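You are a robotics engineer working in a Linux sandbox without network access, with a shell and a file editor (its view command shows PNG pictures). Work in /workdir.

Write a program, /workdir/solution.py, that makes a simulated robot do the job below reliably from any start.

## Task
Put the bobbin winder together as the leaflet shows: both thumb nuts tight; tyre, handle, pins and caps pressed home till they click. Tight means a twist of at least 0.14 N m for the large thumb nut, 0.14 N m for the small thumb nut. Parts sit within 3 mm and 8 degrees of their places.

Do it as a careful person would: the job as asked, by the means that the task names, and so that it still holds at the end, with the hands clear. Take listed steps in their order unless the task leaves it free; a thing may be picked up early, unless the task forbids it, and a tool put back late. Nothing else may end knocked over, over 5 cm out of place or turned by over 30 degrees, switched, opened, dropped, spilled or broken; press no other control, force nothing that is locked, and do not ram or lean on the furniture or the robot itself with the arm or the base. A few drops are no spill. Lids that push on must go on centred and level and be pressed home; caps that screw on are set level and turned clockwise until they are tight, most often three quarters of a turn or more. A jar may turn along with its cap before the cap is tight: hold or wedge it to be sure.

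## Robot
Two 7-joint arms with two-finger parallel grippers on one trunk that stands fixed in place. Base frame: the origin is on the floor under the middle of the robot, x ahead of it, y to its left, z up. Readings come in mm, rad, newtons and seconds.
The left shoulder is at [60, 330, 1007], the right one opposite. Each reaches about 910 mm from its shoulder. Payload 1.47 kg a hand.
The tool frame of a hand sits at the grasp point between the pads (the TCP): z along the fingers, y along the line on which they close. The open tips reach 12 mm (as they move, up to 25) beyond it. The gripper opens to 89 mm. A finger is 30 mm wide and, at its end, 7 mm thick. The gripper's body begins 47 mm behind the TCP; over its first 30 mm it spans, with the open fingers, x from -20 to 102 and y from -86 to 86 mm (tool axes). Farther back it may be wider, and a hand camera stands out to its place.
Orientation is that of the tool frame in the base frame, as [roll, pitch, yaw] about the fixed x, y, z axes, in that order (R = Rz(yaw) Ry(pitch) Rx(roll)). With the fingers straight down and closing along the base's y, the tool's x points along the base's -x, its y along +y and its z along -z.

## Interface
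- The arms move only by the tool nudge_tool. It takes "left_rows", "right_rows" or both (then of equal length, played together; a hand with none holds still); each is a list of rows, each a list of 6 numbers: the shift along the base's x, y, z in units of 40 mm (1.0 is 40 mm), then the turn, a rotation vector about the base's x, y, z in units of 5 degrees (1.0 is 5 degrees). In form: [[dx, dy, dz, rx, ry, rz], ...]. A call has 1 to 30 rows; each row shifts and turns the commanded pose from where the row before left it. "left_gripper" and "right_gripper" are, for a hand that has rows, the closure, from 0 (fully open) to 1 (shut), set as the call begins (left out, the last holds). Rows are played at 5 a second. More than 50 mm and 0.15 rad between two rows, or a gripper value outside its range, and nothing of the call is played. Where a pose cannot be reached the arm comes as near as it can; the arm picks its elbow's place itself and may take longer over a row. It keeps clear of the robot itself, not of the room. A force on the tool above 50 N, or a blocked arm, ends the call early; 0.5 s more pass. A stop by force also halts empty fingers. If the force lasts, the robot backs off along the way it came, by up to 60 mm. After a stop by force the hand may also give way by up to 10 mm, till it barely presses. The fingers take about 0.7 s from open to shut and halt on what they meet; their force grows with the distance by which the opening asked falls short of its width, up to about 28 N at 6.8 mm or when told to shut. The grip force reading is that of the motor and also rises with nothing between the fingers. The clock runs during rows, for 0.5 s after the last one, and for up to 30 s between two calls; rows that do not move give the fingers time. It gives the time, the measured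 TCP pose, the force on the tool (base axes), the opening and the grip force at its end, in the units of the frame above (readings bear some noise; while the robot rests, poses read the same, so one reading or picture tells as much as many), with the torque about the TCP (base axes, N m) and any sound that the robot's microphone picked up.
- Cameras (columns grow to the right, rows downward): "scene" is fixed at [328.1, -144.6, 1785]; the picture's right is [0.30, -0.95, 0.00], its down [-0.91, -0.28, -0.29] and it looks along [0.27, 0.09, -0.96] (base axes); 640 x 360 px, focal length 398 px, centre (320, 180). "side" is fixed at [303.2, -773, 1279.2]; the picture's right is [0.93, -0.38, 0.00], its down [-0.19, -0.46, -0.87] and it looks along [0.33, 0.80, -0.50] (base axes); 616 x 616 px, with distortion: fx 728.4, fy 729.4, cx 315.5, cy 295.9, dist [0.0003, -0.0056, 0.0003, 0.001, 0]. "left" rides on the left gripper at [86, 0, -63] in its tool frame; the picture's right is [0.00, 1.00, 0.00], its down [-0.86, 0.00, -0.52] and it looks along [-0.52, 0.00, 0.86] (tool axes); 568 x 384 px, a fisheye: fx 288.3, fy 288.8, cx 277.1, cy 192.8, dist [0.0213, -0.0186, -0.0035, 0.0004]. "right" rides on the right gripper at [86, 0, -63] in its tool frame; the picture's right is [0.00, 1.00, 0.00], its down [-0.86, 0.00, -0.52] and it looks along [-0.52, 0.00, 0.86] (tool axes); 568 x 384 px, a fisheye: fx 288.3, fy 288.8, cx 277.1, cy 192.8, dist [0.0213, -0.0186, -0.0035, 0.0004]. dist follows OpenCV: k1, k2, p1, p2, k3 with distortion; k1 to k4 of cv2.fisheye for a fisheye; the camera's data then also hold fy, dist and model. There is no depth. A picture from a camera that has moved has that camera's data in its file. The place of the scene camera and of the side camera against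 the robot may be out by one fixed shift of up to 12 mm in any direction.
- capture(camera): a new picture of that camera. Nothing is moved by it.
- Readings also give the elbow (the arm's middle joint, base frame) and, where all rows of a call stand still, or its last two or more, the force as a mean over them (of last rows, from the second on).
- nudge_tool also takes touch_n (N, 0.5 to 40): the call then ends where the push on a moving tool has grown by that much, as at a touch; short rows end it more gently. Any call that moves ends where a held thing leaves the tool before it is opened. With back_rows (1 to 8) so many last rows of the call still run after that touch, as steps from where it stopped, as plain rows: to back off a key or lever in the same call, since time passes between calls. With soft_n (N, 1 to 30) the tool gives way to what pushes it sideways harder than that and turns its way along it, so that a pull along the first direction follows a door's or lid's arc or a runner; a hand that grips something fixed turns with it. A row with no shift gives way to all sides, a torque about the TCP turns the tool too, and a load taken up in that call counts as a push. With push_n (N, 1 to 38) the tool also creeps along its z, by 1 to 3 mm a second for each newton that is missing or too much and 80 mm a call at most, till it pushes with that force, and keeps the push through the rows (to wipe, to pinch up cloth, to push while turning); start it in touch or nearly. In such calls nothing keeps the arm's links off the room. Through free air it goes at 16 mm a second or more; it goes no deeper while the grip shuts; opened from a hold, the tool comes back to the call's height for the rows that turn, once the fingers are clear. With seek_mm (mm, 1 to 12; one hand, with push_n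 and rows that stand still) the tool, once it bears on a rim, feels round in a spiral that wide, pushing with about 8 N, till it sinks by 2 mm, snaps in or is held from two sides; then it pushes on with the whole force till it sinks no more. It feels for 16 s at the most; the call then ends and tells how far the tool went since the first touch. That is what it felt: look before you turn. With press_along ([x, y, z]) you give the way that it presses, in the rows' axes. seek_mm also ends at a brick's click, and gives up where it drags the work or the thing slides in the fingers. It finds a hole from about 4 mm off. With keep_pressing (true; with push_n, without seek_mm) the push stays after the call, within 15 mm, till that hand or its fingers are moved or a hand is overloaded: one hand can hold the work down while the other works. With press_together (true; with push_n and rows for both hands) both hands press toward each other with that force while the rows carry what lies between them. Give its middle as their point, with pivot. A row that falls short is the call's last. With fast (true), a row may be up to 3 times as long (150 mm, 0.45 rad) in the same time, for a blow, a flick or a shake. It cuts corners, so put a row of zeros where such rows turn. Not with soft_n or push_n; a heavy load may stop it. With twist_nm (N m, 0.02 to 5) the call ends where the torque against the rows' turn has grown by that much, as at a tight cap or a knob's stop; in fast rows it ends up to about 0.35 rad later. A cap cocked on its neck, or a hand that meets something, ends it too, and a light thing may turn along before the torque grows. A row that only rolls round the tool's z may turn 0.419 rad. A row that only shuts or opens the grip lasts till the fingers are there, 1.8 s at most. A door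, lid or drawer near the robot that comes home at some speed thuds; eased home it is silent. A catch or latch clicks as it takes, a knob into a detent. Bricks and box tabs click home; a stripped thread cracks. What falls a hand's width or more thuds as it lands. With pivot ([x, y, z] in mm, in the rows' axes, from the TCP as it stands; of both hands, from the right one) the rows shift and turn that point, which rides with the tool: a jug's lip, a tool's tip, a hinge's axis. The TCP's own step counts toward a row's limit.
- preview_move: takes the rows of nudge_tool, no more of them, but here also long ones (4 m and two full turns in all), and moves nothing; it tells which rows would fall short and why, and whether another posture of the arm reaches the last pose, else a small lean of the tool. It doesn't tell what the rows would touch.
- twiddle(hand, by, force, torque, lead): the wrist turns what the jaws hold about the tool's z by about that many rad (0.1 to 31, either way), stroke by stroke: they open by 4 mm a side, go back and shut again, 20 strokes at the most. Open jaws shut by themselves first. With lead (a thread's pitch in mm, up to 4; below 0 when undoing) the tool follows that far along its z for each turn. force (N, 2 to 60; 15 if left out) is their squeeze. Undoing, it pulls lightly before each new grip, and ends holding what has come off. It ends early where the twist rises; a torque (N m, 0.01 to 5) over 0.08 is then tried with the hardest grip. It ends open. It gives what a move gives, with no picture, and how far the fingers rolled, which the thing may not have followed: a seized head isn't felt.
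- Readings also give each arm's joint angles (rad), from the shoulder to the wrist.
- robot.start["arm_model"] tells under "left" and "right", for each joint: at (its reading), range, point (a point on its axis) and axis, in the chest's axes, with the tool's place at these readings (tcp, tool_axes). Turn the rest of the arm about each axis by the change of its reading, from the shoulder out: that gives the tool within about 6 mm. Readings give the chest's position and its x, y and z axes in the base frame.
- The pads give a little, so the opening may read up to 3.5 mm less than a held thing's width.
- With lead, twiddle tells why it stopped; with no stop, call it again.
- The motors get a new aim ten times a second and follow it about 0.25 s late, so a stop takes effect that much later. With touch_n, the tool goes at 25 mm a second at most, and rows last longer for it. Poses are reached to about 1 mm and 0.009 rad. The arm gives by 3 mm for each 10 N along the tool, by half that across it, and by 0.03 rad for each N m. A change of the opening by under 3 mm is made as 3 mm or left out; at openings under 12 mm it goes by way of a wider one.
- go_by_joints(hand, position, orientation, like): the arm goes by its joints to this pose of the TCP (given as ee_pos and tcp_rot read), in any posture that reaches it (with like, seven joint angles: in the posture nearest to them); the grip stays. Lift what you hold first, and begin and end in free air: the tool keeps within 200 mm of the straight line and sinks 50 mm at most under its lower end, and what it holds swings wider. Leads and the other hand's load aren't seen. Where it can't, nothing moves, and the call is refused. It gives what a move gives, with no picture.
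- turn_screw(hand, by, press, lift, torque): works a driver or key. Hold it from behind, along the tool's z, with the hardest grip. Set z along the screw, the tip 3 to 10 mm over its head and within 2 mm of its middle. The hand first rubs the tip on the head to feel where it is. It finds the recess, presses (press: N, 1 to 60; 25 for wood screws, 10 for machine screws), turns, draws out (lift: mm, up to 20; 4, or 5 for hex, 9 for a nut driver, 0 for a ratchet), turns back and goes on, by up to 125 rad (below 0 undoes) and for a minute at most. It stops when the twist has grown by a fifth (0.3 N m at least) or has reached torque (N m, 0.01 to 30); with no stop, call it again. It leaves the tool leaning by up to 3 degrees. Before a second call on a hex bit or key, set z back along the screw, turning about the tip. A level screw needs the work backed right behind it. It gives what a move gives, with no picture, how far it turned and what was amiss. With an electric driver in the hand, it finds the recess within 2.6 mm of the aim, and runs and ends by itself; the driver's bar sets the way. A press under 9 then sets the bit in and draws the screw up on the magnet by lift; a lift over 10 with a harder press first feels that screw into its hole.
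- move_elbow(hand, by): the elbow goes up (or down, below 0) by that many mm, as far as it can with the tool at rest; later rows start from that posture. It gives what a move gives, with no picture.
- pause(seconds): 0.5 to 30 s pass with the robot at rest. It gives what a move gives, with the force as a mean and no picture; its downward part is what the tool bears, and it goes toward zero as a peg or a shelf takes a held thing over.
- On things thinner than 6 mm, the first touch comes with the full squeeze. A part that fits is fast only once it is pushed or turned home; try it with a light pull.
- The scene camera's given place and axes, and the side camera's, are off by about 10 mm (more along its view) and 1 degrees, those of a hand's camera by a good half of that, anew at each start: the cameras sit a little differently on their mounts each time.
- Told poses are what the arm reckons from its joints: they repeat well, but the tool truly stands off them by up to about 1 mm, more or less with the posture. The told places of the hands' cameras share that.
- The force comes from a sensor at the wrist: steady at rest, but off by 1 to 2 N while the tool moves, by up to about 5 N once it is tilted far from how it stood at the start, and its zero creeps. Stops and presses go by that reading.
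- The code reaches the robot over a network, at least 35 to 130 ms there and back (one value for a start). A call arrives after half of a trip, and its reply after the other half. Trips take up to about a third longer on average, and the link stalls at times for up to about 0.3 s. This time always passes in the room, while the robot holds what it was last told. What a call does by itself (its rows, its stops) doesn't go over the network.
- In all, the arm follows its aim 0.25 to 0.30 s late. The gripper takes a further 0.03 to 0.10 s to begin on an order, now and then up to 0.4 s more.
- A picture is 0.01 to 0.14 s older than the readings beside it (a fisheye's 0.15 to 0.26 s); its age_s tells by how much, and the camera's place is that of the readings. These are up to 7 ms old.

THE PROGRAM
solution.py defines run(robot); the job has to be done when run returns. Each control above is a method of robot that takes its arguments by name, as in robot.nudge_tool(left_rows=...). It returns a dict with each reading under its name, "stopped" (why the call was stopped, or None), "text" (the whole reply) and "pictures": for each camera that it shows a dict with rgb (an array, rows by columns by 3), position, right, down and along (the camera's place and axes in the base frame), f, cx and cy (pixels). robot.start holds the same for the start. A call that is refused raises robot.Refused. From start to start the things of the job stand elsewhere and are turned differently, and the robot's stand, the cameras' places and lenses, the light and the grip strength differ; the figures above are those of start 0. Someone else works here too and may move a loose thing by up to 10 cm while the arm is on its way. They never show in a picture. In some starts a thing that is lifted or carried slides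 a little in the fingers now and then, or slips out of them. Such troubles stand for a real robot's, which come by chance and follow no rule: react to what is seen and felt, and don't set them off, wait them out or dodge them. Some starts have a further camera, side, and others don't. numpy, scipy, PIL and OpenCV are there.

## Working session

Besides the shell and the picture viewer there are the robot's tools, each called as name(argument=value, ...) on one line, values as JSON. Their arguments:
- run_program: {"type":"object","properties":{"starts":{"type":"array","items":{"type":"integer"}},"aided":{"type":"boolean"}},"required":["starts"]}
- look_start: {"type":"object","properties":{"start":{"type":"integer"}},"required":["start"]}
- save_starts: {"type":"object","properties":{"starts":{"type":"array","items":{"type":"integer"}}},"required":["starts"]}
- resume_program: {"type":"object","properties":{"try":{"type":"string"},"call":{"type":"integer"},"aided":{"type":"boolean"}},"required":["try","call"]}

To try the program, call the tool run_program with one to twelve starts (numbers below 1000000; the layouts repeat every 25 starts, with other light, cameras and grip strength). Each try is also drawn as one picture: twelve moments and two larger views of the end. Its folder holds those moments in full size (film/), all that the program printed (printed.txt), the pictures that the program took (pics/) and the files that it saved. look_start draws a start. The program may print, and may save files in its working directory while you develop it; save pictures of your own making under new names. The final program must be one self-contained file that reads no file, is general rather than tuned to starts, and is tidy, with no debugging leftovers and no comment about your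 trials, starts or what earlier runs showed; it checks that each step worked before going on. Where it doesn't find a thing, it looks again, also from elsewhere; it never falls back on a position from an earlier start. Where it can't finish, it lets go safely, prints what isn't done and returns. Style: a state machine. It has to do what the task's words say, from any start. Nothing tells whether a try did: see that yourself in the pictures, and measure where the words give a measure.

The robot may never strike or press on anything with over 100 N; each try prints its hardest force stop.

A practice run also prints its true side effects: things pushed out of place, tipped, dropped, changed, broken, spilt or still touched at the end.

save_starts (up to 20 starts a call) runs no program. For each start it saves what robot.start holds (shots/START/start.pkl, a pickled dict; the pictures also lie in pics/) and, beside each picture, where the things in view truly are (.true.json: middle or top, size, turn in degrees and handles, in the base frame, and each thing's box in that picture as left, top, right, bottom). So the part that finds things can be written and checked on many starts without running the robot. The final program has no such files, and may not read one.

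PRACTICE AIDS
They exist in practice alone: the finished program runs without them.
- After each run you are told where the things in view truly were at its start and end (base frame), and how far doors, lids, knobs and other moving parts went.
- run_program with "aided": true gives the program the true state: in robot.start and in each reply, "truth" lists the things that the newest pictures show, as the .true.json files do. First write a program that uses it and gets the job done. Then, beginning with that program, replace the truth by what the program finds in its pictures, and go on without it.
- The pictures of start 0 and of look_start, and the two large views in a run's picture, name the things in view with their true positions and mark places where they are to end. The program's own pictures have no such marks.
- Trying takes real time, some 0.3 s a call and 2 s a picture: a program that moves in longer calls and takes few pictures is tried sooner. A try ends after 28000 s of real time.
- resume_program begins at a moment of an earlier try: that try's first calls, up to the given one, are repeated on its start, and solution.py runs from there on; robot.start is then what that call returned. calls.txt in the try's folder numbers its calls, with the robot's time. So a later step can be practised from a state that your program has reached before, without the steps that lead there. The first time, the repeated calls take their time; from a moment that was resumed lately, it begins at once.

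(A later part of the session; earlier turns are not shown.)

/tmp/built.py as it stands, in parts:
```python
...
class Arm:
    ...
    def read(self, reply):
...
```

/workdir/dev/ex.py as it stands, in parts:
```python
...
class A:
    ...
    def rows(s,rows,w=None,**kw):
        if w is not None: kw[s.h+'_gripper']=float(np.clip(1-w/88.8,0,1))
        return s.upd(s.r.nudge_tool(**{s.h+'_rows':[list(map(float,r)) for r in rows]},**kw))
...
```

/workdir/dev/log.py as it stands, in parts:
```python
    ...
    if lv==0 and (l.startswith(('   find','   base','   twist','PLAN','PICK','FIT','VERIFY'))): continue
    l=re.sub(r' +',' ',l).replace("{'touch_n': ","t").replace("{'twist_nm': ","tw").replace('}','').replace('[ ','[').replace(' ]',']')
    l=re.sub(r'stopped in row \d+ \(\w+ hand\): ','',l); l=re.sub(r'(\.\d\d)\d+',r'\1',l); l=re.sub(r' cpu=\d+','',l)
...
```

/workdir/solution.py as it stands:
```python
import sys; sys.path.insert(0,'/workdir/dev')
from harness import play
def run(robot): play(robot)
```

View /tmp/a.png

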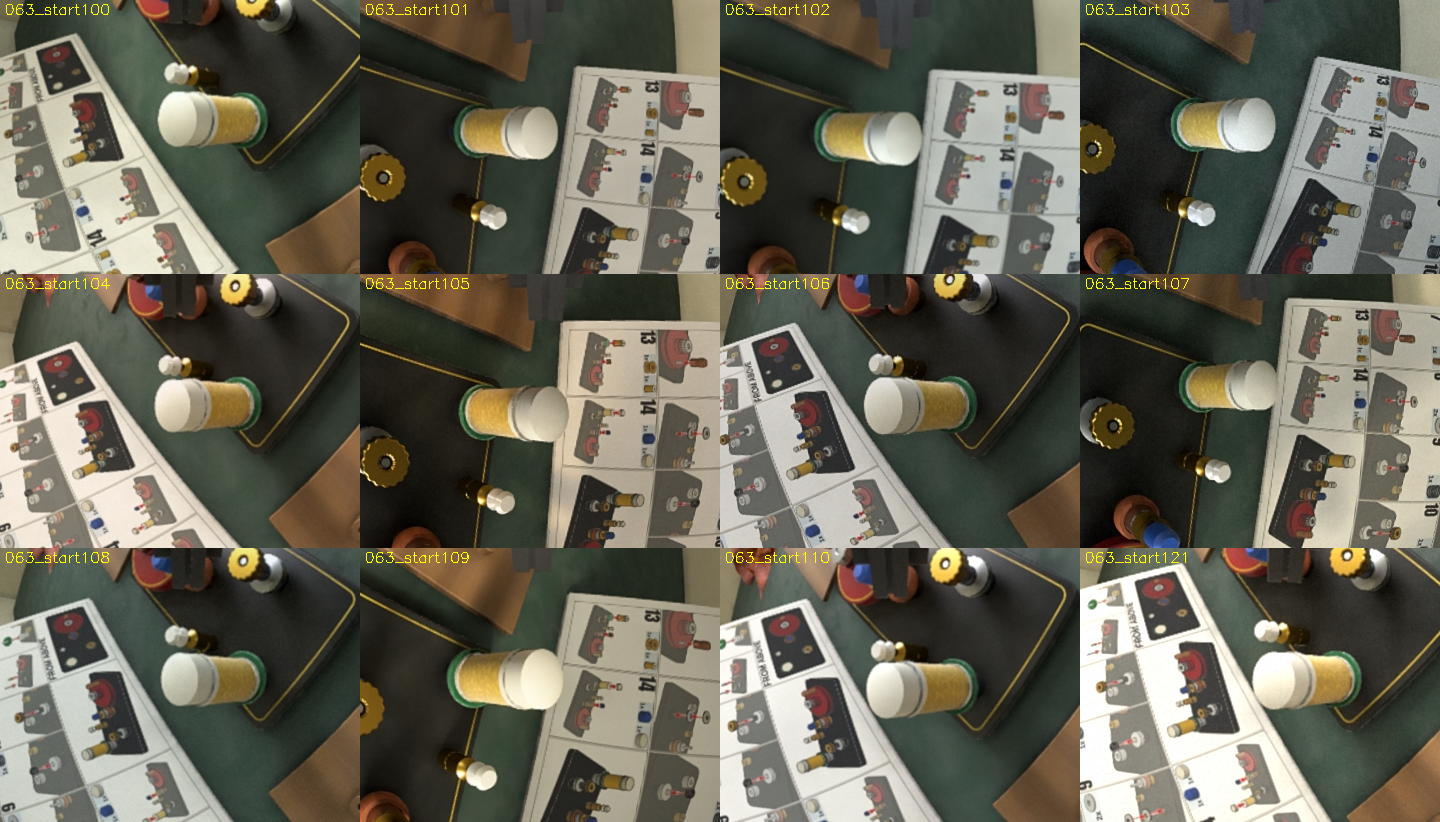

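```bash
cd /workdir && for k in 102 104 110; do echo == $k; grep -B9 "^Setback in PICK" runs/063_start$k/out.txt | grep -v "^PLAN" | sed "s/{'touch_n': /t/" | cut -c1-150; done; grep -h -B4 "base was not seen" runs/063_start*/out.txt | cut -c1-120; grep -c " o13 c" runs/063_start*/out.txt | tr '\n' ' '
```

```text
== 102
   seen spool pin [528.9 270.8 748.5] moved [-0.2  0.7  0.5] tilt 97 hd -70 m 0.48 c 0.84 spool_pin:36
PICK #1246 spool pin t=1756 cpu=122
  carry 6.8 grip 1.2 [l l52 to117 y-0 top o30 c3.0] [l l45 to-64 y0 low o30 c2.6]
   hover [0.27 0.48 0.03] 0.50 49
    #1259 tcp [-208.8  288.6   18.9] F [-0.3  0.6 -0.6] w 29.9 t6} 
    #1260 tcp [-209.6  287.5   13. ] F [-0.4  0.5 -0.6] w 29.9 t4} 
    #1261 tcp [-209.6  287.5   13. ] F [-0.2  0.5 -0.6] w 21.2  
    #1262 foot [-221.2  319.    37.7] F [-0.3  0.6 -0.4] w 0.0  stopped in row 6 (left hand): the held thing left the tool
Setback in PICK: the spool pin slipped out of the fingers
== 104
INSPECT #184 spacer t=212 cpu=42
   seen spacer [ 525.8 -239.4  743.7] moved [-0.1 -0.1  0.1] tilt 0 hd -66 m 0.53 c 0.45 spacer:38 brass_bobbin:23 small_thumb_nut:6
PICK #198 spacer t=258 cpu=44
  carry 2.3 grip 1.5 [r l15 to-3 y-0 top o28 c0.6] [r l15 to-10 y0 top o28 c0.2]
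   hover [ 0.26 -0.21 -0.01] 0.32 5
    #206 tcp [-209.3 -229.    18.6] F [ 0.5  0.1 -0.2] w 27.9 t6} 
    #207 tcp [-208.9 -229.8   13.5] F [ 0.4 -0.1 -0.2] w 27.9 t4} 
    #208 tcp [-208.9 -229.8   13.5] F [ 0.5  0.  -0.4] w 0.0  
Setback in PICK: the fingers did not get hold of the spacer
--
   seen spool pin [623.4 457.  747. ] moved [0.2 0.1 0.2] tilt 99 hd -54 m 0.44 c 0.80 spool_pin:41
PICK #1220 spool pin t=1723 cpu=116
  carry 6.8 grip 1.2 [l l54 to113 y-0 top o30 c3.0] [l l45 to-57 y0 low o30 c2.6]
   hover [-0.64  0.32  0.07] 0.66 85
    #1230 tcp [-117.9  472.    18.1] F [-0.7  1.1  1.8] w 29.9 t6} 
    #1231 tcp [-118.6  470.8   13.6] F [-0.5  0.9  1.6] w 29.9 t4} 
    #1232 tcp [-118.9  470.6   13. ] F [-0.8  0.7  1.9] w 21.1  
    #1233 foot [-137.6  497.5   42.3] F [-0.6  0.9  1.6] w 0.0  stopped in row 6 (left hand): the held thing left the tool
Setback in PICK: the spool pin slipped out of the fingers
== 110
INSPECT #1406 brass bobbin t=2064 cpu=105
   seen brass bobbin [ 587.6 -519.9  746.9] moved [-0.2  0.1  0. ] tilt 0 hd 42 m 0.60 c 0.42 brass_bobbin:55
PICK #1422 brass bobbin t=2086 cpu=106
  carry 1.2 grip 1.0 [r l10 to5 y0 top o28 c0.1] [r l10 to1 y0 top o28 c0.1]
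   hover [ 0.32  0.03 -0.06] 0.69 58
    #1430 tcp [-149.  -459.6   18.9] F [ 0.7 -0.3 -0.1] w 28.1 t6} 
    #1431 tcp [-149.2 -459.2   13. ] F [ 0.7  0.  -0.3] w 28.1 t4} 
    #1432 tcp [-149.2 -459.2   13. ] F [ 0.6 -0.1 -0.2] w 0.0  
Setback in PICK: the fingers did not get hold of the brass bobbin
    #369 foot [-0.   0.6 12.9] F [ 0.2  0.3 20.4] w 28.4  
    #370 foot [ 0.3  0.8 12.7] F [-0.7 -0.5 24. ] w 28.4  
VERIFY #373 rubber tyre t=471 cpu=54
    #375 tcp [  0.1   2.  110.9] F [-0.1  0.1 -0.4] w 0.0  
Setback in VERIFY: the base was not seen where it had been
--
    #327 foot [ 0.1  1.  17. ] F [-0.5  0.2 -0.1] w 19.6 {'touch_n': 6} 
    #328 foot [0.3 0.5 9.5] F [-0.1  0.4  0.4] w 19.6 {'touch_n': 4} stopped in row 10 (right hand): TOUCH
VERIFY #330 bobbin spindle t=443 cpu=53
    #332 tcp [ -2.8  -1.3 109.6] F [ 0.  -0.4  0. ] w 0.0  
Setback in VERIFY: the base was not seen where it had been
runs/063_start100/out.txt:0 runs/063_start101/out.txt:0 runs/063_start102/out.txt:0 runs/063_start103/out.txt:0 runs/063_start104/out.txt:0 runs/063_start105/out.txt:0 runs/063_start106/out.txt:0 runs/063_start107/out.txt:0 runs/063_start108/out.txt:0 runs/063_start109/out.txt:0 runs/063_start110/out.txt:0 runs/063_start121/out.txt:1 
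```

```bash
cd /workdir && python - <<'E'
import glob,re,collections
n=collections.Counter(); s=collections.Counter(); rows=[]
for f in glob.glob('runs/0[3-6]*_start*/out.txt'):
    if int(f[5:8]) not in (38,52,54,57,63): continue
    t=open(f).read()
    for blk in t.split('\nPICK #')[1:]:
        blk=re.split(r'\n(?:VERIFY|INSPECT|SCREW|RECOVER)',blk)[0]
        name=re.match(r'\d+ ([a-z ]+) t=',blk)[1]; m=re.search(r'carry (\S+) grip (\S+) \[\w l(\d+)',blk); n[name]+=1
        sl=re.search(r'Setback in (\w+): the ([a-z ]+) slipped',blk)
        if sl: s[name]+=1; rows.append('%s %s g%s l%s %s%s'%(f.split('start')[1].split('/')[0],sl[2].split()[-1],m[2],m[3],sl[1][:3],' THUD' if 'thud' in blk else ''))
print({k:'%d/%d'%(s[k],n[k]) for k in n}); print(' | '.join(sorted(rows,key=lambda r:int(r.split()[0]))))
E
grep -c thud runs/063_*/out.txt | sed 's/.*start//' | tr '\n' ' '
```

```text
{'spacer': '3/134', 'bobbin spindle': '3/68', 'rubber tyre': '1/69', 'drive wheel': '3/79', 'large thumb nut': '2/66', 'crank handle': '0/120', 'tension disc': '0/118', 'tension spring': '2/64', 'small thumb nut': '4/72', 'spool pin': '5/96', 'thread guide': '1/79', 'felt pad': '0/57', 'brass bobbin': '1/62', 'cotton spool': '0/56', 'bobbin cap': '0/56', 'spool cap': '1/59'}
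47 wheel g0.4 l6 SET | 48 spacer g1.5 l10 FIT | 56 wheel g0.8 l10 FIT | 56 spring g0.7 l5 FIT | 56 spring g0.7 l5 PIC | 56 pin g1.2 l45 FIT | 60 tyre g1.3 l25 SET | 60 nut g0.5 l10 FIT | 62 bobbin g1.0 l15 FIT | 63 spindle g0.7 l40 PIC | 63 cap g1.4 l15 FIT | 72 nut g0.2 l0 FIT | 73 spacer g2.5 l25 PIC | 73 spindle g0.1 l15 FIT | 89 wheel g0.4 l6 PIC | 91 pin g0.9 l8 SET THUD | 95 spindle g0.1 l15 PIC | 95 nut g0.2 l5 PIC | 97 nut g0.2 l0 FIT | 101 guide g5.0 l40 PIC | 101 nut g0.4 l5 FIT | 101 pad g2.9 l0 SET | 102 pin g1.2 l52 PIC | 103 nut g0.2 l0 FIT | 103 guide g3.5 l60 PIC | 104 pin g1.2 l54 PIC
100/out.txt:0 101/out.txt:0 102/out.txt:0 103/out.txt:0 104/out.txt:0 105/out.txt:0 106/out.txt:0 107/out.txt:0 108/out.txt:0 109/out.txt:0 110/out.txt:0 121/out.txt:0 
```

```bash
cd /workdir && python dev/build.py /workdir/solution.py && head -40 solution.py && grep -n -i "open(\|pickle\|imwrite\|truth\|HOOKS\|DEV\|start [0-9]\|trial\|log(\|show(" solution.py | cut -c1-140; cp solution.py dev/final_a.py
```

```text
unused: ['_', '__init__', '__matmul__', 'inspect', 'leave', 'pick', 'recover', 'screw', 'set_down', 'survey', 'turn_wheel', 'verify']
undefined: []
2813 lines; long: 0
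"""Puts the bobbin winder together.

The hand cameras are calibrated on the gold line of the winder's base. Every part is a turned shape, and is found by
fitting its outline to the edges in several views. For each step of the leaflet a state machine (Job) looks at the part,
plans a grip, stands the part up if need be, feels it onto its post, presses or screws it home, and looks at the result.
"""

import copy
import itertools
import re
from collections import Counter
from dataclasses import dataclass, replace
from enum import Enum, auto
from functools import cache, cached_property, lru_cache

import cv2
import numpy as np
from scipy import ndimage
from scipy.optimize import least_squares, linear_sum_assignment
from scipy.spatial.transform import Rotation

# ----------------------------------------------------------------------------
# Geometry (mm and degrees, unless a name says otherwise)
# ----------------------------------------------------------------------------

UP = np.array([0.0, 0.0, 1.0])


def norm(v):
    return float(np.linalg.norm(v))


def unit(v):
    v = np.asarray(v, float)
    return v / (np.linalg.norm(v, axis=-1, keepdims=True) + 1e-12)


def cross(a, b):
    return np.stack([a[..., 1] * b[..., 2] - a[..., 2] * b[..., 1],
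                     a[..., 2] * b[..., 0] - a[..., 0] * b[..., 2],
166:        key = (int(round(polar / 3)), int(round(np.log(distance) / 0.2)))
431:    tone = np.log(np.asarray(rgb, np.float32) + 8)
513:        tone = np.log(soft + 25)
666:            tone = np.log(patch.rgb + np.float32(25))
702:    tone = np.log(rgb.astype(np.float32) + 25)
1170:        return np.dstack([hue_of(rgb), 0.5 * np.log(rgb.mean(2, dtype=np.float32) + 8)])
```

run_program(starts=[24,111,112,113,114,115,116,117,118,119,120,122])

```text
start 24: the program ran to its end; ended at 2319 s after 1662 calls; force stops 0; side effects: none; picture: runs/064_start24/film.png
truly, at the start (base frame, mm): brass spacer middle [627.0, -456.0, 745.0], turned -99.0 degrees; brass spacer middle [479.0, -216.0, 745.0], turned 166.0 degrees; bobbin spindle middle [650.0, -445.0, 749.0], turned 13.0 degrees; brass bobbin middle [693.0, -301.0, 754.0], turned -150.0 degrees; drive wheel middle [741.0, -397.0, 761.0], turned -101.0 degrees; tension disc middle [559.0, 171.0, 758.0], turned -84.0 degrees; tension disc middle [553.0, 231.0, 758.0], turned -84.0 degrees; tension spring middle [673.0, 178.0, 754.0], turned 35.0 degrees; felt pad middle [632.0, 194.0, 758.0], turned -84.0 degrees; cotton spool middle [719.0, 274.0, 769.0], turned -84.0 degrees; rubber tyre middle [495.0, -84.0, 744.0], turned -47.0 degrees; bobbin cap middle [622.0, -260.0, 755.0], turned -90.0 degrees; large thumb nut middle [590.0, -377.0, 755.0], turned -32.0 degrees; crank handle middle [592.0, -114.0, 748.0], turned -60.0 degrees; small thumb nut middle [754.0, 352.0, 754.0], turned -144.0 degrees; spool pin middle [761.0, 452.0, 748.0], turned -154.0 degrees
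truly, at the end (base frame, mm): brass spacer middle [687.0, -9.0, 761.0], turned -100.0 degrees; brass spacer middle [687.0, -70.0, 761.0], turned -161.0 degrees; bobbin spindle middle [687.0, -9.0, 787.0], turned 47.0 degrees; brass bobbin middle [687.0, -9.0, 793.0], turned -151.0 degrees; drive wheel middle [687.0, -69.0, 779.0], turned -90.0 degrees; tension disc middle [655.0, 49.0, 773.0], turned -121.0 degrees; tension disc middle [655.0, 48.0, 768.0], turned -92.0 degrees; tension spring middle [655.0, 47.0, 782.0], turned 95.0 degrees; felt pad middle [717.0, 83.0, 780.0], turned 35.0 degrees; cotton spool middle [716.0, 83.0, 803.0], turned -114.0 degrees; rubber tyre middle [687.0, -9.0, 773.0], turned -47.0 degrees; bobbin cap middle [687.0, -9.0, 808.0], turned -91.0 degrees; large thumb nut middle [687.0, -69.0, 798.0], turned -16.0 degrees; crank handle middle [687.0, -102.0, 796.0], turned 82.0 degrees; small thumb nut middle [655.0, 49.0, 794.0], turned 138.0 degrees; spool pin middle [716.0, 83.0, 795.0], turned 90.0 degrees
Setback in PICK: the fingers met something on their way to the spacer
Fitted: spacer
Fitted: spacer
Fitted: bobbin spindle
Fitted: rubber tyre
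Fitted: drive wheel
Fitted: large thumb nut
Fitted: crank handle
Fitted: tension disc
Fitted: tension disc
Fitted: tension spring
Fitted: small thumb nut
Fitted: spool pin
Fitted: thread guide
Fitted: felt pad
Fitted: cotton spool
Fitted: brass bobbin
Fitted: bobbin cap
Fitted: spool cap
The bobbin winder is put together.

start 111: the program ran to its end; ended at 2130 s after 1556 calls; force stops 0; side effects: none; picture: runs/064_start111/film.png
truly, at the start (base frame, mm): brass spacer middle [558.0, 18.0, 745.0], turned -83.0 degrees; brass spacer middle [591.0, 67.0, 745.0], turned 83.0 degrees; bobbin spindle middle [590.0, 200.0, 761.0], turned -124.0 degrees; brass bobbin middle [629.0, -318.0, 750.0], turned -1.0 degrees; drive wheel middle [829.0, -317.0, 760.0], turned 91.0 degrees; tension disc middle [608.0, 276.0, 758.0], turned -90.0 degrees; tension disc middle [608.0, 336.0, 758.0], turned -90.0 degrees; tension spring middle [648.0, 93.0, 746.0], turned 133.0 degrees; felt pad middle [683.0, 291.0, 758.0], turned -90.0 degrees; cotton spool middle [777.0, 362.0, 769.0], turned -90.0 degrees; rubber tyre middle [729.0, -290.0, 752.0], turned 175.0 degrees; bobbin cap middle [675.0, -169.0, 755.0], turned -94.0 degrees; large thumb nut middle [516.0, -307.0, 747.0], turned -173.0 degrees; crank handle middle [861.0, -207.0, 749.0], turned 144.0 degrees; small thumb nut middle [556.0, 566.0, 746.0], turned -95.0 degrees; spool pin middle [555.0, 303.0, 753.0], turned -113.0 degrees
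truly, at the end (base frame, mm): brass spacer middle [737.0, 31.0, 761.0], turned -75.0 degrees; brass spacer middle [737.0, 91.0, 761.0], turned 90.0 degrees; bobbin spindle middle [736.0, 91.0, 787.0], turned -131.0 degrees; brass bobbin middle [736.0, 90.0, 793.0], turned 62.0 degrees; drive wheel middle [737.0, 31.0, 779.0], turned -90.0 degrees; tension disc middle [705.0, 148.0, 773.0], turned -112.0 degrees; tension disc middle [705.0, 148.0, 768.0], turned -82.0 degrees; tension spring middle [706.0, 148.0, 782.0], turned 126.0 degrees; felt pad middle [767.0, 182.0, 780.0], turned -104.0 degrees; cotton spool middle [765.0, 183.0, 804.0], turned -113.0 degrees; rubber tyre middle [736.0, 91.0, 773.0], turned -166.0 degrees; bobbin cap middle [736.0, 91.0, 808.0], turned -139.0 degrees; large thumb nut middle [737.0, 30.0, 798.0], turned -148.0 degrees; crank handle middle [737.0, -2.0, 796.0], turned -54.0 degrees; small thumb nut middle [705.0, 148.0, 794.0], turned 159.0 degrees; spool pin middle [766.0, 182.0, 795.0], turned 90.0 degrees
Fitted: spacer
Fitted: spacer
Fitted: bobbin spindle
Fitted: rubber tyre
Fitted: drive wheel
Fitted: large thumb nut
Fitted: crank handle
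Fitted: tension disc
Fitted: tension disc
Fitted: tension spring
Fitted: small thumb nut
Fitted: spool pin
Fitted: thread guide
Fitted: felt pad
Fitted: cotton spool
Fitted: brass bobbin
Fitted: bobbin cap
Fitted: spool cap
The bobbin winder is put together.

start 112: the program ran to its end; ended at 2895 s after 2168 calls; force stops 0; side effects: winder pin on the floor; picture: runs/064_start112/film.png
truly, at the start (base frame, mm): brass spacer middle [612.0, -349.0, 745.0], turned 123.0 degrees; brass spacer middle [522.0, -122.0, 745.0], turned -19.0 degrees; bobbin spindle middle [530.0, 31.0, 761.0], turned 166.0 degrees; brass bobbin middle [534.0, -249.0, 746.0], turned -135.0 degrees; drive wheel middle [762.0, -235.0, 761.0], turned -90.0 degrees; tension disc middle [602.0, 280.0, 758.0], turned -90.0 degrees; tension disc middle [602.0, 340.0, 758.0], turned -90.0 degrees; tension spring middle [632.0, 99.0, 746.0], turned -52.0 degrees; felt pad middle [677.0, 295.0, 758.0], turned -90.0 degrees; cotton spool middle [772.0, 365.0, 769.0], turned -90.0 degrees; rubber tyre middle [671.0, -292.0, 752.0], turned 17.0 degrees; bobbin cap middle [672.0, -160.0, 755.0], turned -90.0 degrees; large thumb nut middle [869.0, -210.0, 747.0], turned 53.0 degrees; crank handle middle [732.0, -56.0, 754.0], turned 136.0 degrees; small thumb nut middle [650.0, 539.0, 746.0], turned -40.0 degrees; spool pin middle [526.0, 284.0, 748.0], turned -164.0 degrees
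truly, at the end (base frame, mm): brass spacer middle [737.0, 91.0, 761.0], turned 138.0 degrees; brass spacer middle [737.0, 31.0, 761.0], turned -5.0 degrees; bobbin spindle middle [737.0, 91.0, 787.0], turned 179.0 degrees; brass bobbin middle [534.0, -249.0, 746.0], turned -135.0 degrees; drive wheel middle [737.0, 31.0, 779.0], turned -91.0 degrees; tension disc middle [705.0, 149.0, 768.0], turned -99.0 degrees; tension disc middle [705.0, 149.0, 773.0], turned -158.0 degrees; tension spring middle [705.0, 148.0, 782.0], turned -59.0 degrees; felt pad middle [677.0, 295.0, 758.0], turned -90.0 degrees; cotton spool middle [772.0, 365.0, 769.0], turned -90.0 degrees; rubber tyre middle [737.0, 91.0, 773.0], turned 62.0 degrees; bobbin cap middle [672.0, -160.0, 755.0], turned -90.0 degrees; large thumb nut middle [737.0, 31.0, 798.0], turned 81.0 degrees; crank handle middle [737.0, -2.0, 796.0], turned -102.0 degrees; small thumb nut middle [705.0, 148.0, 794.0], turned -141.0 degrees; spool pin middle [552.0, 539.0, 8.0], turned 23.0 degrees
Fitted: spacer
Fitted: spacer
Fitted: bobbin spindle
Fitted: rubber tyre
Fitted: drive wheel
Fitted: large thumb nut
Fitted: crank handle
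Fitted: tension disc
Fitted: tension disc
Fitted: tension spring
Fitted: small thumb nut
Setback in FIT: the spool pin slipped out of the fingers
Setback in PICK: the fingers did not get hold of the spool pin
Setback in PICK: the fingers did not get hold of the spool pin
Setback in PLAN: there is no way to grip the spool pin
Setback in PICK: the fingers did not get hold of the spool pin
Setback in PICK: the fingers did not get hold of the spool pin
Setback in PLAN: there is no way to grip the spool pin
Setback in PICK: the fingers did not get hold of the spool pin
Setback in PICK: the fingers did not get hold of the spool pin
Not done: the spool pin is not fitted; the thread guide is not fitted; the felt pad is not fitted; the cotton spool is not fitted; the brass bobbin is not fitted; the bobbin cap is not fitted; the spool cap is not fitted.

start 113: the program ran to its end; ended at 2385 s after 1746 calls; force stops 0; side effects: none; picture: runs/064_start113/film.png
truly, at the start (base frame, mm): brass spacer middle [627.0, 17.0, 745.0], turned -110.0 degrees; brass spacer middle [515.0, -281.0, 745.0], turned -26.0 degrees; bobbin spindle middle [845.0, -25.0, 761.0], turned 12.0 degrees; brass bobbin middle [578.0, -401.0, 746.0], turned -142.0 degrees; drive wheel middle [686.0, -434.0, 753.0], turned 145.0 degrees; tension disc middle [602.0, 230.0, 758.0], turned -90.0 degrees; tension disc middle [602.0, 290.0, 758.0], turned -90.0 degrees; tension spring middle [637.0, 119.0, 746.0], turned 46.0 degrees; felt pad middle [677.0, 245.0, 758.0], turned -90.0 degrees; cotton spool middle [772.0, 315.0, 769.0], turned -90.0 degrees; rubber tyre middle [560.0, -197.0, 750.0], turned 70.0 degrees; bobbin cap middle [672.0, -210.0, 755.0], turned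 -90.0 degrees; large thumb nut middle [525.0, 34.0, 747.0], turned 109.0 degrees; crank handle middle [716.0, -178.0, 757.0], turned 28.0 degrees; small thumb nut middle [577.0, 118.0, 746.0], turned -32.0 degrees; spool pin middle [714.0, 484.0, 748.0], turned 35.0 degrees
truly, at the end (base frame, mm): brass spacer middle [737.0, -20.0, 761.0], turned -77.0 degrees; brass spacer middle [737.0, 40.0, 761.0], turned 12.0 degrees; bobbin spindle middle [736.0, 41.0, 787.0], turned 20.0 degrees; brass bobbin middle [736.0, 41.0, 793.0], turned -106.0 degrees; drive wheel middle [737.0, -20.0, 779.0], turned -89.0 degrees; tension disc middle [705.0, 98.0, 773.0], turned -68.0 degrees; tension disc middle [704.0, 98.0, 768.0], turned -148.0 degrees; tension spring middle [705.0, 98.0, 782.0], turned -43.0 degrees; felt pad middle [766.0, 132.0, 780.0], turned -97.0 degrees; cotton spool middle [766.0, 132.0, 803.0], turned -117.0 degrees; rubber tyre middle [736.0, 41.0, 773.0], turned 57.0 degrees; bobbin cap middle [736.0, 41.0, 808.0], turned 37.0 degrees; large thumb nut middle [737.0, -20.0, 798.0], turned 98.0 degrees; crank handle middle [737.0, -53.0, 796.0], turned -104.0 degrees; small thumb nut middle [704.0, 98.0, 794.0], turned 15.0 degrees; spool pin middle [766.0, 132.0, 795.0], turned 82.0 degrees
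Setback in FIT: the spacer slipped out of the fingers
Fitted: spacer
Fitted: spacer
Fitted: bobbin spindle
Fitted: rubber tyre
Fitted: drive wheel
Fitted: large thumb nut
Fitted: crank handle
Fitted: tension disc
Fitted: tension disc
Fitted: tension spring
Fitted: small thumb nut
Fitted: spool pin
Fitted: thread guide
Fitted: felt pad
Fitted: cotton spool
Fitted: brass bobbin
Fitted: bobbin cap
Fitted: spool cap
The bobbin winder is put together.

start 114: the program ran to its end; ended at 2175 s after 1528 calls; force stops 0; side effects: none; picture: runs/064_start114/film.png
truly, at the start (base frame, mm): brass spacer middle [908.0, -211.0, 745.0], turned -179.0 degrees; brass spacer middle [544.0, -145.0, 745.0], turned 66.0 degrees; bobbin spindle middle [632.0, 27.0, 761.0], turned 63.0 degrees; brass bobbin middle [734.0, -73.0, 754.0], turned 125.0 degrees; drive wheel middle [668.0, -333.0, 758.0], turned -152.0 degrees; tension disc middle [602.0, 280.0, 758.0], turned -90.0 degrees; tension disc middle [602.0, 340.0, 758.0], turned -90.0 degrees; tension spring middle [584.0, 169.0, 746.0], turned -78.0 degrees; felt pad middle [677.0, 295.0, 758.0], turned -90.0 degrees; cotton spool middle [772.0, 365.0, 769.0], turned -90.0 degrees; rubber tyre middle [800.0, -72.0, 752.0], turned 134.0 degrees; bobbin cap middle [672.0, -160.0, 755.0], turned -90.0 degrees; large thumb nut middle [535.0, -216.0, 747.0], turned 129.0 degrees; crank handle middle [613.0, -200.0, 757.0], turned 103.0 degrees; small thumb nut middle [633.0, 194.0, 746.0], turned 7.0 degrees; spool pin middle [778.0, 250.0, 751.0], turned -36.0 degrees
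truly, at the end (base frame, mm): brass spacer middle [736.0, 31.0, 761.0], turned -154.0 degrees; brass spacer middle [736.0, 91.0, 761.0], turned 57.0 degrees; bobbin spindle middle [736.0, 91.0, 787.0], turned 69.0 degrees; brass bobbin middle [736.0, 91.0, 793.0], turned 134.0 degrees; drive wheel middle [736.0, 31.0, 779.0], turned -90.0 degrees; tension disc middle [705.0, 148.0, 768.0], turned -22.0 degrees; tension disc middle [704.0, 148.0, 773.0], turned -53.0 degrees; tension spring middle [705.0, 148.0, 782.0], turned -74.0 degrees; felt pad middle [767.0, 182.0, 780.0], turned -105.0 degrees; cotton spool middle [766.0, 182.0, 803.0], turned -97.0 degrees; rubber tyre middle [736.0, 91.0, 773.0], turned 134.0 degrees; bobbin cap middle [736.0, 91.0, 808.0], turned -45.0 degrees; large thumb nut middle [736.0, 30.0, 797.0], turned 158.0 degrees; crank handle middle [737.0, -2.0, 796.0], turned -90.0 degrees; small thumb nut middle [704.0, 148.0, 794.0], turned -28.0 degrees; spool pin middle [766.0, 182.0, 795.0], turned 180.0 degrees
Fitted: spacer
Fitted: spacer
Fitted: bobbin spindle
Fitted: rubber tyre
Fitted: drive wheel
Fitted: large thumb nut
Fitted: crank handle
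Fitted: tension disc
Fitted: tension disc
Fitted: tension spring
Fitted: small thumb nut
Fitted: spool pin
Fitted: thread guide
Fitted: felt pad
Fitted: cotton spool
Fitted: brass bobbin
Fitted: bobbin cap
Fitted: spool cap
The bobbin winder is put together.

start 115: the program ran to its end; ended at 3279 s after 2507 calls; force stops 0; side effects: none; picture: runs/064_start115/film.png
truly, at the start (base frame, mm): brass spacer middle [530.0, 205.0, 745.0], turned 25.0 degrees; brass spacer middle [747.0, -253.0, 753.0], turned -6.0 degrees; bobbin spindle middle [572.0, 178.0, 761.0], turned 177.0 degrees; brass bobbin middle [643.0, -106.0, 754.0], turned -171.0 degrees; drive wheel middle [584.0, 12.0, 753.0], turned 85.0 degrees; tension disc middle [602.0, 280.0, 758.0], turned -90.0 degrees; tension disc middle [602.0, 340.0, 758.0], turned -90.0 degrees; tension spring middle [713.0, 249.0, 754.0], turned -43.0 degrees; felt pad middle [677.0, 295.0, 758.0], turned -90.0 degrees; cotton spool middle [772.0, 365.0, 769.0], turned -90.0 degrees; rubber tyre middle [791.0, -76.0, 752.0], turned -47.0 degrees; bobbin cap middle [669.0, -158.0, 755.0], turned -86.0 degrees; large thumb nut middle [807.0, -358.0, 747.0], turned 102.0 degrees; crank handle middle [614.0, 87.0, 748.0], turned 82.0 degrees; small thumb nut middle [714.0, 512.0, 746.0], turned -127.0 degrees; spool pin middle [787.0, 306.0, 756.0], turned 165.0 degrees
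truly, at the end (base frame, mm): brass spacer middle [736.0, 91.0, 761.0], turned 15.0 degrees; brass spacer middle [735.0, 30.0, 761.0], turned 40.0 degrees; bobbin spindle middle [736.0, 90.0, 787.0], turned 162.0 degrees; brass bobbin middle [735.0, 90.0, 793.0], turned 173.0 degrees; drive wheel middle [735.0, 30.0, 779.0], turned -87.0 degrees; tension disc middle [705.0, 149.0, 773.0], turned -51.0 degrees; tension disc middle [704.0, 149.0, 768.0], turned -91.0 degrees; tension spring middle [704.0, 148.0, 782.0], turned -148.0 degrees; felt pad middle [766.0, 182.0, 780.0], turned -111.0 degrees; cotton spool middle [767.0, 182.0, 803.0], turned -121.0 degrees; rubber tyre middle [736.0, 90.0, 773.0], turned -40.0 degrees; bobbin cap middle [736.0, 90.0, 808.0], turned -132.0 degrees; large thumb nut middle [735.0, 30.0, 798.0], turned 138.0 degrees; crank handle middle [737.0, -2.0, 796.0], turned 0.0 degrees; small thumb nut middle [704.0, 148.0, 794.0], turned 110.0 degrees; spool pin middle [766.0, 182.0, 795.0], turned -32.0 degrees
Setback in PICK: the spacer slipped out of the fingers
Fitted: spacer
Fitted: spacer
Fitted: bobbin spindle
Fitted: rubber tyre
Setback in PICK: the drive wheel is no longer there
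Fitted: drive wheel
Fitted: large thumb nut
Setback in SET_DOWN: the crank handle slipped out of the fingers
Fitted: crank handle
Fitted: tension disc
Fitted: tension disc
Fitted: tension spring
Setback in FIT: the small thumb nut slipped out of the fingers
Fitted: small thumb nut
Setback in FIT: the spool pin slipped out of the fingers
Fitted: spool pin
Fitted: thread guide
Fitted: felt pad
Fitted: cotton spool
Fitted: brass bobbin
Fitted: bobbin cap
Fitted: spool cap
The bobbin winder is put together.

start 116: the program ran to its end; ended at 2184 s after 1514 calls; force stops 0; side effects: none; picture: runs/064_start116/film.png
truly, at the start (base frame, mm): brass spacer middle [736.0, -351.0, 745.0], turned -5.0 degrees; brass spacer middle [522.0, -142.0, 745.0], turned -55.0 degrees; bobbin spindle middle [594.0, -226.0, 769.0], turned 75.0 degrees; brass bobbin middle [554.0, 52.0, 746.0], turned 32.0 degrees; drive wheel middle [898.0, -237.0, 753.0], turned -10.0 degrees; tension disc middle [602.0, 280.0, 758.0], turned -90.0 degrees; tension disc middle [602.0, 340.0, 758.0], turned -90.0 degrees; tension spring middle [526.0, 313.0, 746.0], turned 57.0 degrees; felt pad middle [677.0, 295.0, 758.0], turned -90.0 degrees; cotton spool middle [772.0, 365.0, 769.0], turned -90.0 degrees; rubber tyre middle [615.0, -26.0, 744.0], turned 131.0 degrees; bobbin cap middle [672.0, -160.0, 755.0], turned -90.0 degrees; large thumb nut middle [586.0, -275.0, 755.0], turned -70.0 degrees; crank handle middle [637.0, 76.0, 748.0], turned -85.0 degrees; small thumb nut middle [750.0, 251.0, 754.0], turned -110.0 degrees; spool pin middle [546.0, 459.0, 748.0], turned 172.0 degrees
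truly, at the end (base frame, mm): brass spacer middle [737.0, 30.0, 761.0], turned 26.0 degrees; brass spacer middle [736.0, 91.0, 761.0], turned -19.0 degrees; bobbin spindle middle [737.0, 91.0, 787.0], turned 98.0 degrees; brass bobbin middle [737.0, 91.0, 793.0], turned 33.0 degrees; drive wheel middle [737.0, 31.0, 779.0], turned -91.0 degrees; tension disc middle [705.0, 148.0, 773.0], turned 165.0 degrees; tension disc middle [704.0, 148.0, 768.0], turned -61.0 degrees; tension spring middle [706.0, 148.0, 782.0], turned -2.0 degrees; felt pad middle [766.0, 182.0, 780.0], turned -105.0 degrees; cotton spool middle [766.0, 182.0, 803.0], turned -105.0 degrees; rubber tyre middle [737.0, 91.0, 773.0], turned 178.0 degrees; bobbin cap middle [737.0, 91.0, 808.0], turned -128.0 degrees; large thumb nut middle [737.0, 30.0, 797.0], turned -44.0 degrees; crank handle middle [736.0, -2.0, 796.0], turned 172.0 degrees; small thumb nut middle [705.0, 148.0, 794.0], turned -161.0 degrees; spool pin middle [766.0, 182.0, 795.0], turned -173.0 degrees
Fitted: spacer
Fitted: spacer
Fitted: bobbin spindle
Fitted: rubber tyre
Fitted: drive wheel
Fitted: large thumb nut
Fitted: crank handle
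Fitted: tension disc
Fitted: tension disc
Fitted: tension spring
Fitted: small thumb nut
Fitted: spool pin
Fitted: thread guide
Fitted: felt pad
Fitted: cotton spool
Fitted: brass bobbin
Fitted: bobbin cap
Fitted: spool cap
The bobbin winder is put together.

start 117: the program ran to its end; ended at 2423 s after 1792 calls; force stops 0; side effects: none; picture: runs/064_start117/film.png
truly, at the start (base frame, mm): brass spacer middle [634.0, -131.0, 753.0], turned 158.0 degrees; brass spacer middle [854.0, -185.0, 745.0], turned 174.0 degrees; bobbin spindle middle [729.0, -279.0, 769.0], turned -18.0 degrees; brass bobbin middle [528.0, -175.0, 746.0], turned 131.0 degrees; drive wheel middle [702.0, -383.0, 758.0], turned -68.0 degrees; tension disc middle [602.0, 230.0, 758.0], turned -90.0 degrees; tension disc middle [602.0, 290.0, 758.0], turned -90.0 degrees; tension spring middle [528.0, 403.0, 746.0], turned 108.0 degrees; felt pad middle [677.0, 245.0, 758.0], turned -90.0 degrees; cotton spool middle [772.0, 315.0, 769.0], turned -90.0 degrees; rubber tyre middle [600.0, -349.0, 752.0], turned 147.0 degrees; bobbin cap middle [672.0, -210.0, 755.0], turned -90.0 degrees; large thumb nut middle [571.0, 13.0, 747.0], turned -91.0 degrees; crank handle middle [621.0, 85.0, 749.0], turned 129.0 degrees; small thumb nut middle [556.0, 373.0, 750.0], turned -89.0 degrees; spool pin middle [587.0, 447.0, 751.0], turned -59.0 degrees
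truly, at the end (base frame, mm): brass spacer middle [737.0, 41.0, 761.0], turned 172.0 degrees; brass spacer middle [737.0, -20.0, 761.0], turned -164.0 degrees; bobbin spindle middle [737.0, 41.0, 787.0], turned 3.0 degrees; brass bobbin middle [737.0, 41.0, 793.0], turned 155.0 degrees; drive wheel middle [737.0, -19.0, 779.0], turned -92.0 degrees; tension disc middle [705.0, 99.0, 773.0], turned 113.0 degrees; tension disc middle [705.0, 98.0, 768.0], turned -105.0 degrees; tension spring middle [705.0, 98.0, 782.0], turned -50.0 degrees; felt pad middle [766.0, 132.0, 780.0], turned -98.0 degrees; cotton spool middle [766.0, 133.0, 804.0], turned -113.0 degrees; rubber tyre middle [737.0, 41.0, 773.0], turned 72.0 degrees; bobbin cap middle [737.0, 41.0, 808.0], turned -103.0 degrees; large thumb nut middle [737.0, -20.0, 798.0], turned -95.0 degrees; crank handle middle [735.0, -52.0, 796.0], turned 74.0 degrees; small thumb nut middle [705.0, 98.0, 794.0], turned 132.0 degrees; spool pin middle [766.0, 132.0, 795.0], turned 60.0 degrees
Fitted: spacer
Fitted: spacer
Fitted: bobbin spindle
Fitted: rubber tyre
Fitted: drive wheel
Fitted: large thumb nut
Fitted: crank handle
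Fitted: tension disc
Fitted: tension disc
Setback in FIT: the tension spring slipped out of the fingers
Fitted: tension spring
Fitted: small thumb nut
Fitted: spool pin
Fitted: thread guide
Fitted: felt pad
Fitted: cotton spool
Fitted: brass bobbin
Fitted: bobbin cap
Fitted: spool cap
The bobbin winder is put together.

start 118: the program ran to its end; ended at 2055 s after 1461 calls; force stops 0; side effects: none; picture: runs/064_start118/film.png
truly, at the start (base frame, mm): brass spacer middle [638.0, 5.0, 745.0], turned -85.0 degrees; brass spacer middle [836.0, -40.0, 745.0], turned -99.0 degrees; bobbin spindle middle [536.0, -421.0, 761.0], turned 120.0 degrees; brass bobbin middle [586.0, -444.0, 746.0], turned 78.0 degrees; drive wheel middle [725.0, -385.0, 761.0], turned 51.0 degrees; tension disc middle [602.0, 180.0, 758.0], turned -90.0 degrees; tension disc middle [602.0, 240.0, 758.0], turned -90.0 degrees; tension spring middle [697.0, 448.0, 746.0], turned 6.0 degrees; felt pad middle [677.0, 195.0, 758.0], turned -90.0 degrees; cotton spool middle [772.0, 265.0, 769.0], turned -90.0 degrees; rubber tyre middle [514.0, -339.0, 744.0], turned 15.0 degrees; bobbin cap middle [672.0, -260.0, 755.0], turned -90.0 degrees; large thumb nut middle [534.0, -273.0, 747.0], turned -8.0 degrees; crank handle middle [556.0, -128.0, 748.0], turned 130.0 degrees; small thumb nut middle [586.0, -1.0, 746.0], turned -175.0 degrees; spool pin middle [532.0, 298.0, 748.0], turned 138.0 degrees
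truly, at the end (base frame, mm): brass spacer middle [737.0, -70.0, 761.0], turned -93.0 degrees; brass spacer middle [736.0, -9.0, 761.0], turned -133.0 degrees; bobbin spindle middle [736.0, -9.0, 787.0], turned 153.0 degrees; brass bobbin middle [736.0, -9.0, 793.0], turned 116.0 degrees; drive wheel middle [736.0, -69.0, 779.0], turned -90.0 degrees; tension disc middle [705.0, 48.0, 773.0], turned -107.0 degrees; tension disc middle [704.0, 48.0, 768.0], turned -157.0 degrees; tension spring middle [706.0, 48.0, 782.0], turned -25.0 degrees; felt pad middle [766.0, 82.0, 780.0], turned -97.0 degrees; cotton spool middle [766.0, 82.0, 803.0], turned -113.0 degrees; rubber tyre middle [736.0, -9.0, 773.0], turned 32.0 degrees; bobbin cap middle [736.0, -9.0, 808.0], turned -85.0 degrees; large thumb nut middle [736.0, -70.0, 798.0], turned 16.0 degrees; crank handle middle [736.0, -102.0, 796.0], turned 24.0 degrees; small thumb nut middle [704.0, 48.0, 794.0], turned -176.0 degrees; spool pin middle [766.0, 82.0, 795.0], turned 90.0 degrees
Fitted: spacer
Fitted: spacer
Fitted: bobbin spindle
Fitted: rubber tyre
Fitted: drive wheel
Fitted: large thumb nut
Fitted: crank handle
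Fitted: tension disc
Fitted: tension disc
Fitted: tension spring
Fitted: small thumb nut
Fitted: spool pin
Fitted: thread guide
Fitted: felt pad
Fitted: cotton spool
Fitted: brass bobbin
Fitted: bobbin cap
Fitted: spool cap
The bobbin winder is put together.

start 119: the program ran to its end; ended at 1970 s after 1423 calls; force stops 0; side effects: none; picture: runs/064_start119/film.png
truly, at the start (base frame, mm): brass spacer middle [635.0, 85.0, 745.0], turned -103.0 degrees; brass spacer middle [586.0, -53.0, 745.0], turned -169.0 degrees; bobbin spindle middle [590.0, 41.0, 761.0], turned 151.0 degrees; brass bobbin middle [621.0, -124.0, 746.0], turned -108.0 degrees; drive wheel middle [718.0, -392.0, 761.0], turned 43.0 degrees; tension disc middle [597.0, 187.0, 758.0], turned -91.0 degrees; tension disc middle [597.0, 247.0, 758.0], turned -91.0 degrees; tension spring middle [831.0, 78.0, 746.0], turned -21.0 degrees; felt pad middle [672.0, 201.0, 758.0], turned -91.0 degrees; cotton spool middle [768.0, 270.0, 769.0], turned -91.0 degrees; rubber tyre middle [618.0, -391.0, 752.0], turned 104.0 degrees; bobbin cap middle [672.0, -260.0, 755.0], turned -90.0 degrees; large thumb nut middle [537.0, -79.0, 747.0], turned -52.0 degrees; crank handle middle [586.0, -302.0, 757.0], turned 163.0 degrees; small thumb nut middle [520.0, 107.0, 746.0], turned -166.0 degrees; spool pin middle [689.0, 370.0, 756.0], turned -171.0 degrees
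truly, at the end (base frame, mm): brass spacer middle [737.0, -69.0, 761.0], turned -122.0 degrees; brass spacer middle [737.0, -9.0, 761.0], turned 177.0 degrees; bobbin spindle middle [737.0, -9.0, 787.0], turned 149.0 degrees; brass bobbin middle [737.0, -9.0, 793.0], turned -107.0 degrees; drive wheel middle [737.0, -69.0, 779.0], turned -91.0 degrees; tension disc middle [705.0, 48.0, 773.0], turned -112.0 degrees; tension disc middle [705.0, 49.0, 768.0], turned -149.0 degrees; tension spring middle [705.0, 48.0, 782.0], turned -27.0 degrees; felt pad middle [767.0, 82.0, 780.0], turned -98.0 degrees; cotton spool middle [767.0, 82.0, 803.0], turned -113.0 degrees; rubber tyre middle [737.0, -9.0, 773.0], turned 138.0 degrees; bobbin cap middle [737.0, -9.0, 808.0], turned -113.0 degrees; large thumb nut middle [737.0, -70.0, 798.0], turned -51.0 degrees; crank handle middle [736.0, -102.0, 796.0], turned -90.0 degrees; small thumb nut middle [705.0, 48.0, 794.0], turned -178.0 degrees; spool pin middle [767.0, 82.0, 795.0], turned 120.0 degrees
Fitted: spacer
Fitted: spacer
Fitted: bobbin spindle
Fitted: rubber tyre
Fitted: drive wheel
Fitted: large thumb nut
Fitted: crank handle
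Fitted: tension disc
Fitted: tension disc
Fitted: tension spring
Fitted: small thumb nut
Fitted: spool pin
Fitted: thread guide
Fitted: felt pad
Fitted: cotton spool
Fitted: brass bobbin
Fitted: bobbin cap
Fitted: spool cap
The bobbin winder is put together.

start 120: the program ran to its end; ended at 2161 s after 1576 calls; force stops 0; side effects: none; picture: runs/064_start120/film.png
truly, at the start (base frame, mm): brass spacer middle [601.0, -75.0, 745.0], turned -67.0 degrees; brass spacer middle [633.0, 16.0, 745.0], turned -153.0 degrees; bobbin spindle middle [570.0, -459.0, 761.0], turned 60.0 degrees; brass bobbin middle [598.0, -411.0, 754.0], turned -105.0 degrees; drive wheel middle [768.0, -343.0, 761.0], turned -90.0 degrees; tension disc middle [602.0, 180.0, 758.0], turned -90.0 degrees; tension disc middle [602.0, 240.0, 758.0], turned -90.0 degrees; tension spring middle [536.0, -48.0, 746.0], turned -117.0 degrees; felt pad middle [677.0, 195.0, 758.0], turned -90.0 degrees; cotton spool middle [772.0, 265.0, 769.0], turned -90.0 degrees; rubber tyre middle [755.0, -511.0, 744.0], turned -116.0 degrees; bobbin cap middle [677.0, -269.0, 755.0], turned -90.0 degrees; large thumb nut middle [634.0, -312.0, 755.0], turned 123.0 degrees; crank handle middle [509.0, -330.0, 748.0], turned 169.0 degrees; small thumb nut middle [703.0, 151.0, 754.0], turned 129.0 degrees; spool pin middle [852.0, 240.0, 748.0], turned 148.0 degrees
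truly, at the end (base frame, mm): brass spacer middle [737.0, -70.0, 761.0], turned -60.0 degrees; brass spacer middle [737.0, -9.0, 761.0], turned -167.0 degrees; bobbin spindle middle [737.0, -9.0, 787.0], turned 105.0 degrees; brass bobbin middle [737.0, -9.0, 793.0], turned -165.0 degrees; drive wheel middle [737.0, -69.0, 779.0], turned -91.0 degrees; tension disc middle [705.0, 49.0, 773.0], turned -107.0 degrees; tension disc middle [705.0, 48.0, 768.0], turned -98.0 degrees; tension spring middle [705.0, 49.0, 782.0], turned -125.0 degrees; felt pad middle [767.0, 82.0, 780.0], turned -97.0 degrees; cotton spool middle [767.0, 82.0, 803.0], turned -112.0 degrees; rubber tyre middle [737.0, -9.0, 773.0], turned -79.0 degrees; bobbin cap middle [737.0, -9.0, 808.0], turned -52.0 degrees; large thumb nut middle [737.0, -70.0, 798.0], turned 152.0 degrees; crank handle middle [736.0, -102.0, 796.0], turned -91.0 degrees; small thumb nut middle [705.0, 48.0, 794.0], turned 3.0 degrees; spool pin middle [767.0, 82.0, 795.0], turned 90.0 degrees
Fitted: spacer
Fitted: spacer
Setback in VERIFY: the base was not seen where it had been
Fitted: bobbin spindle
Fitted: rubber tyre
Fitted: drive wheel
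Fitted: large thumb nut
Fitted: crank handle
Fitted: tension disc
Fitted: tension disc
Fitted: tension spring
Fitted: small thumb nut
Fitted: spool pin
Fitted: thread guide
Fitted: felt pad
Fitted: cotton spool
Fitted: brass bobbin
Fitted: bobbin cap
Fitted: spool cap
The bobbin winder is put together.

start 122: the program ran to its end; ended at 2055 s after 1479 calls; force stops 0; side effects: none; picture: runs/064_start122/film.png
truly, at the start (base frame, mm): brass spacer middle [487.0, -329.0, 745.0], turned -117.0 degrees; brass spacer middle [587.0, -132.0, 745.0], turned 148.0 degrees; bobbin spindle middle [537.0, -139.0, 761.0], turned -155.0 degrees; brass bobbin middle [469.0, -475.0, 746.0], turned 156.0 degrees; drive wheel middle [678.0, -490.0, 757.0], turned 156.0 degrees; tension disc middle [552.0, 130.0, 758.0], turned -90.0 degrees; tension disc middle [552.0, 190.0, 758.0], turned -90.0 degrees; tension spring middle [574.0, -18.0, 746.0], turned 147.0 degrees; felt pad middle [627.0, 145.0, 758.0], turned -90.0 degrees; cotton spool middle [722.0, 215.0, 769.0], turned -90.0 degrees; rubber tyre middle [549.0, -490.0, 744.0], turned 175.0 degrees; bobbin cap middle [622.0, -310.0, 755.0], turned -90.0 degrees; large thumb nut middle [695.0, -207.0, 751.0], turned 163.0 degrees; crank handle middle [464.0, -268.0, 748.0], turned -155.0 degrees; small thumb nut middle [813.0, 225.0, 746.0], turned -12.0 degrees; spool pin middle [587.0, 373.0, 748.0], turned 173.0 degrees
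truly, at the end (base frame, mm): brass spacer middle [687.0, -120.0, 761.0], turned 147.0 degrees; brass spacer middle [687.0, -59.0, 761.0], turned 132.0 degrees; bobbin spindle middle [687.0, -59.0, 787.0], turned -178.0 degrees; brass bobbin middle [687.0, -59.0, 793.0], turned -129.0 degrees; drive wheel middle [687.0, -120.0, 779.0], turned -89.0 degrees; tension disc middle [655.0, -2.0, 773.0], turned -61.0 degrees; tension disc middle [655.0, -1.0, 768.0], turned -164.0 degrees; tension spring middle [656.0, -1.0, 782.0], turned 118.0 degrees; felt pad middle [717.0, 32.0, 780.0], turned -97.0 degrees; cotton spool middle [716.0, 32.0, 803.0], turned -97.0 degrees; rubber tyre middle [687.0, -59.0, 773.0], turned 115.0 degrees; bobbin cap middle [687.0, -59.0, 808.0], turned -113.0 degrees; large thumb nut middle [687.0, -120.0, 798.0], turned -60.0 degrees; crank handle middle [688.0, -153.0, 796.0], turned -60.0 degrees; small thumb nut middle [655.0, -2.0, 794.0], turned -38.0 degrees; spool pin middle [717.0, 32.0, 795.0], turned 120.0 degrees
Fitted: spacer
Fitted: spacer
Fitted: bobbin spindle
Fitted: rubber tyre
Fitted: drive wheel
Fitted: large thumb nut
Fitted: crank handle
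Fitted: tension disc
Fitted: tension disc
Fitted: tension spring
Fitted: small thumb nut
Fitted: spool pin
Fitted: thread guide
Fitted: felt pad
Fitted: cotton spool
Fitted: brass bobbin
Fitted: bobbin cap
Fitted: spool cap
The bobbin winder is put together.
```

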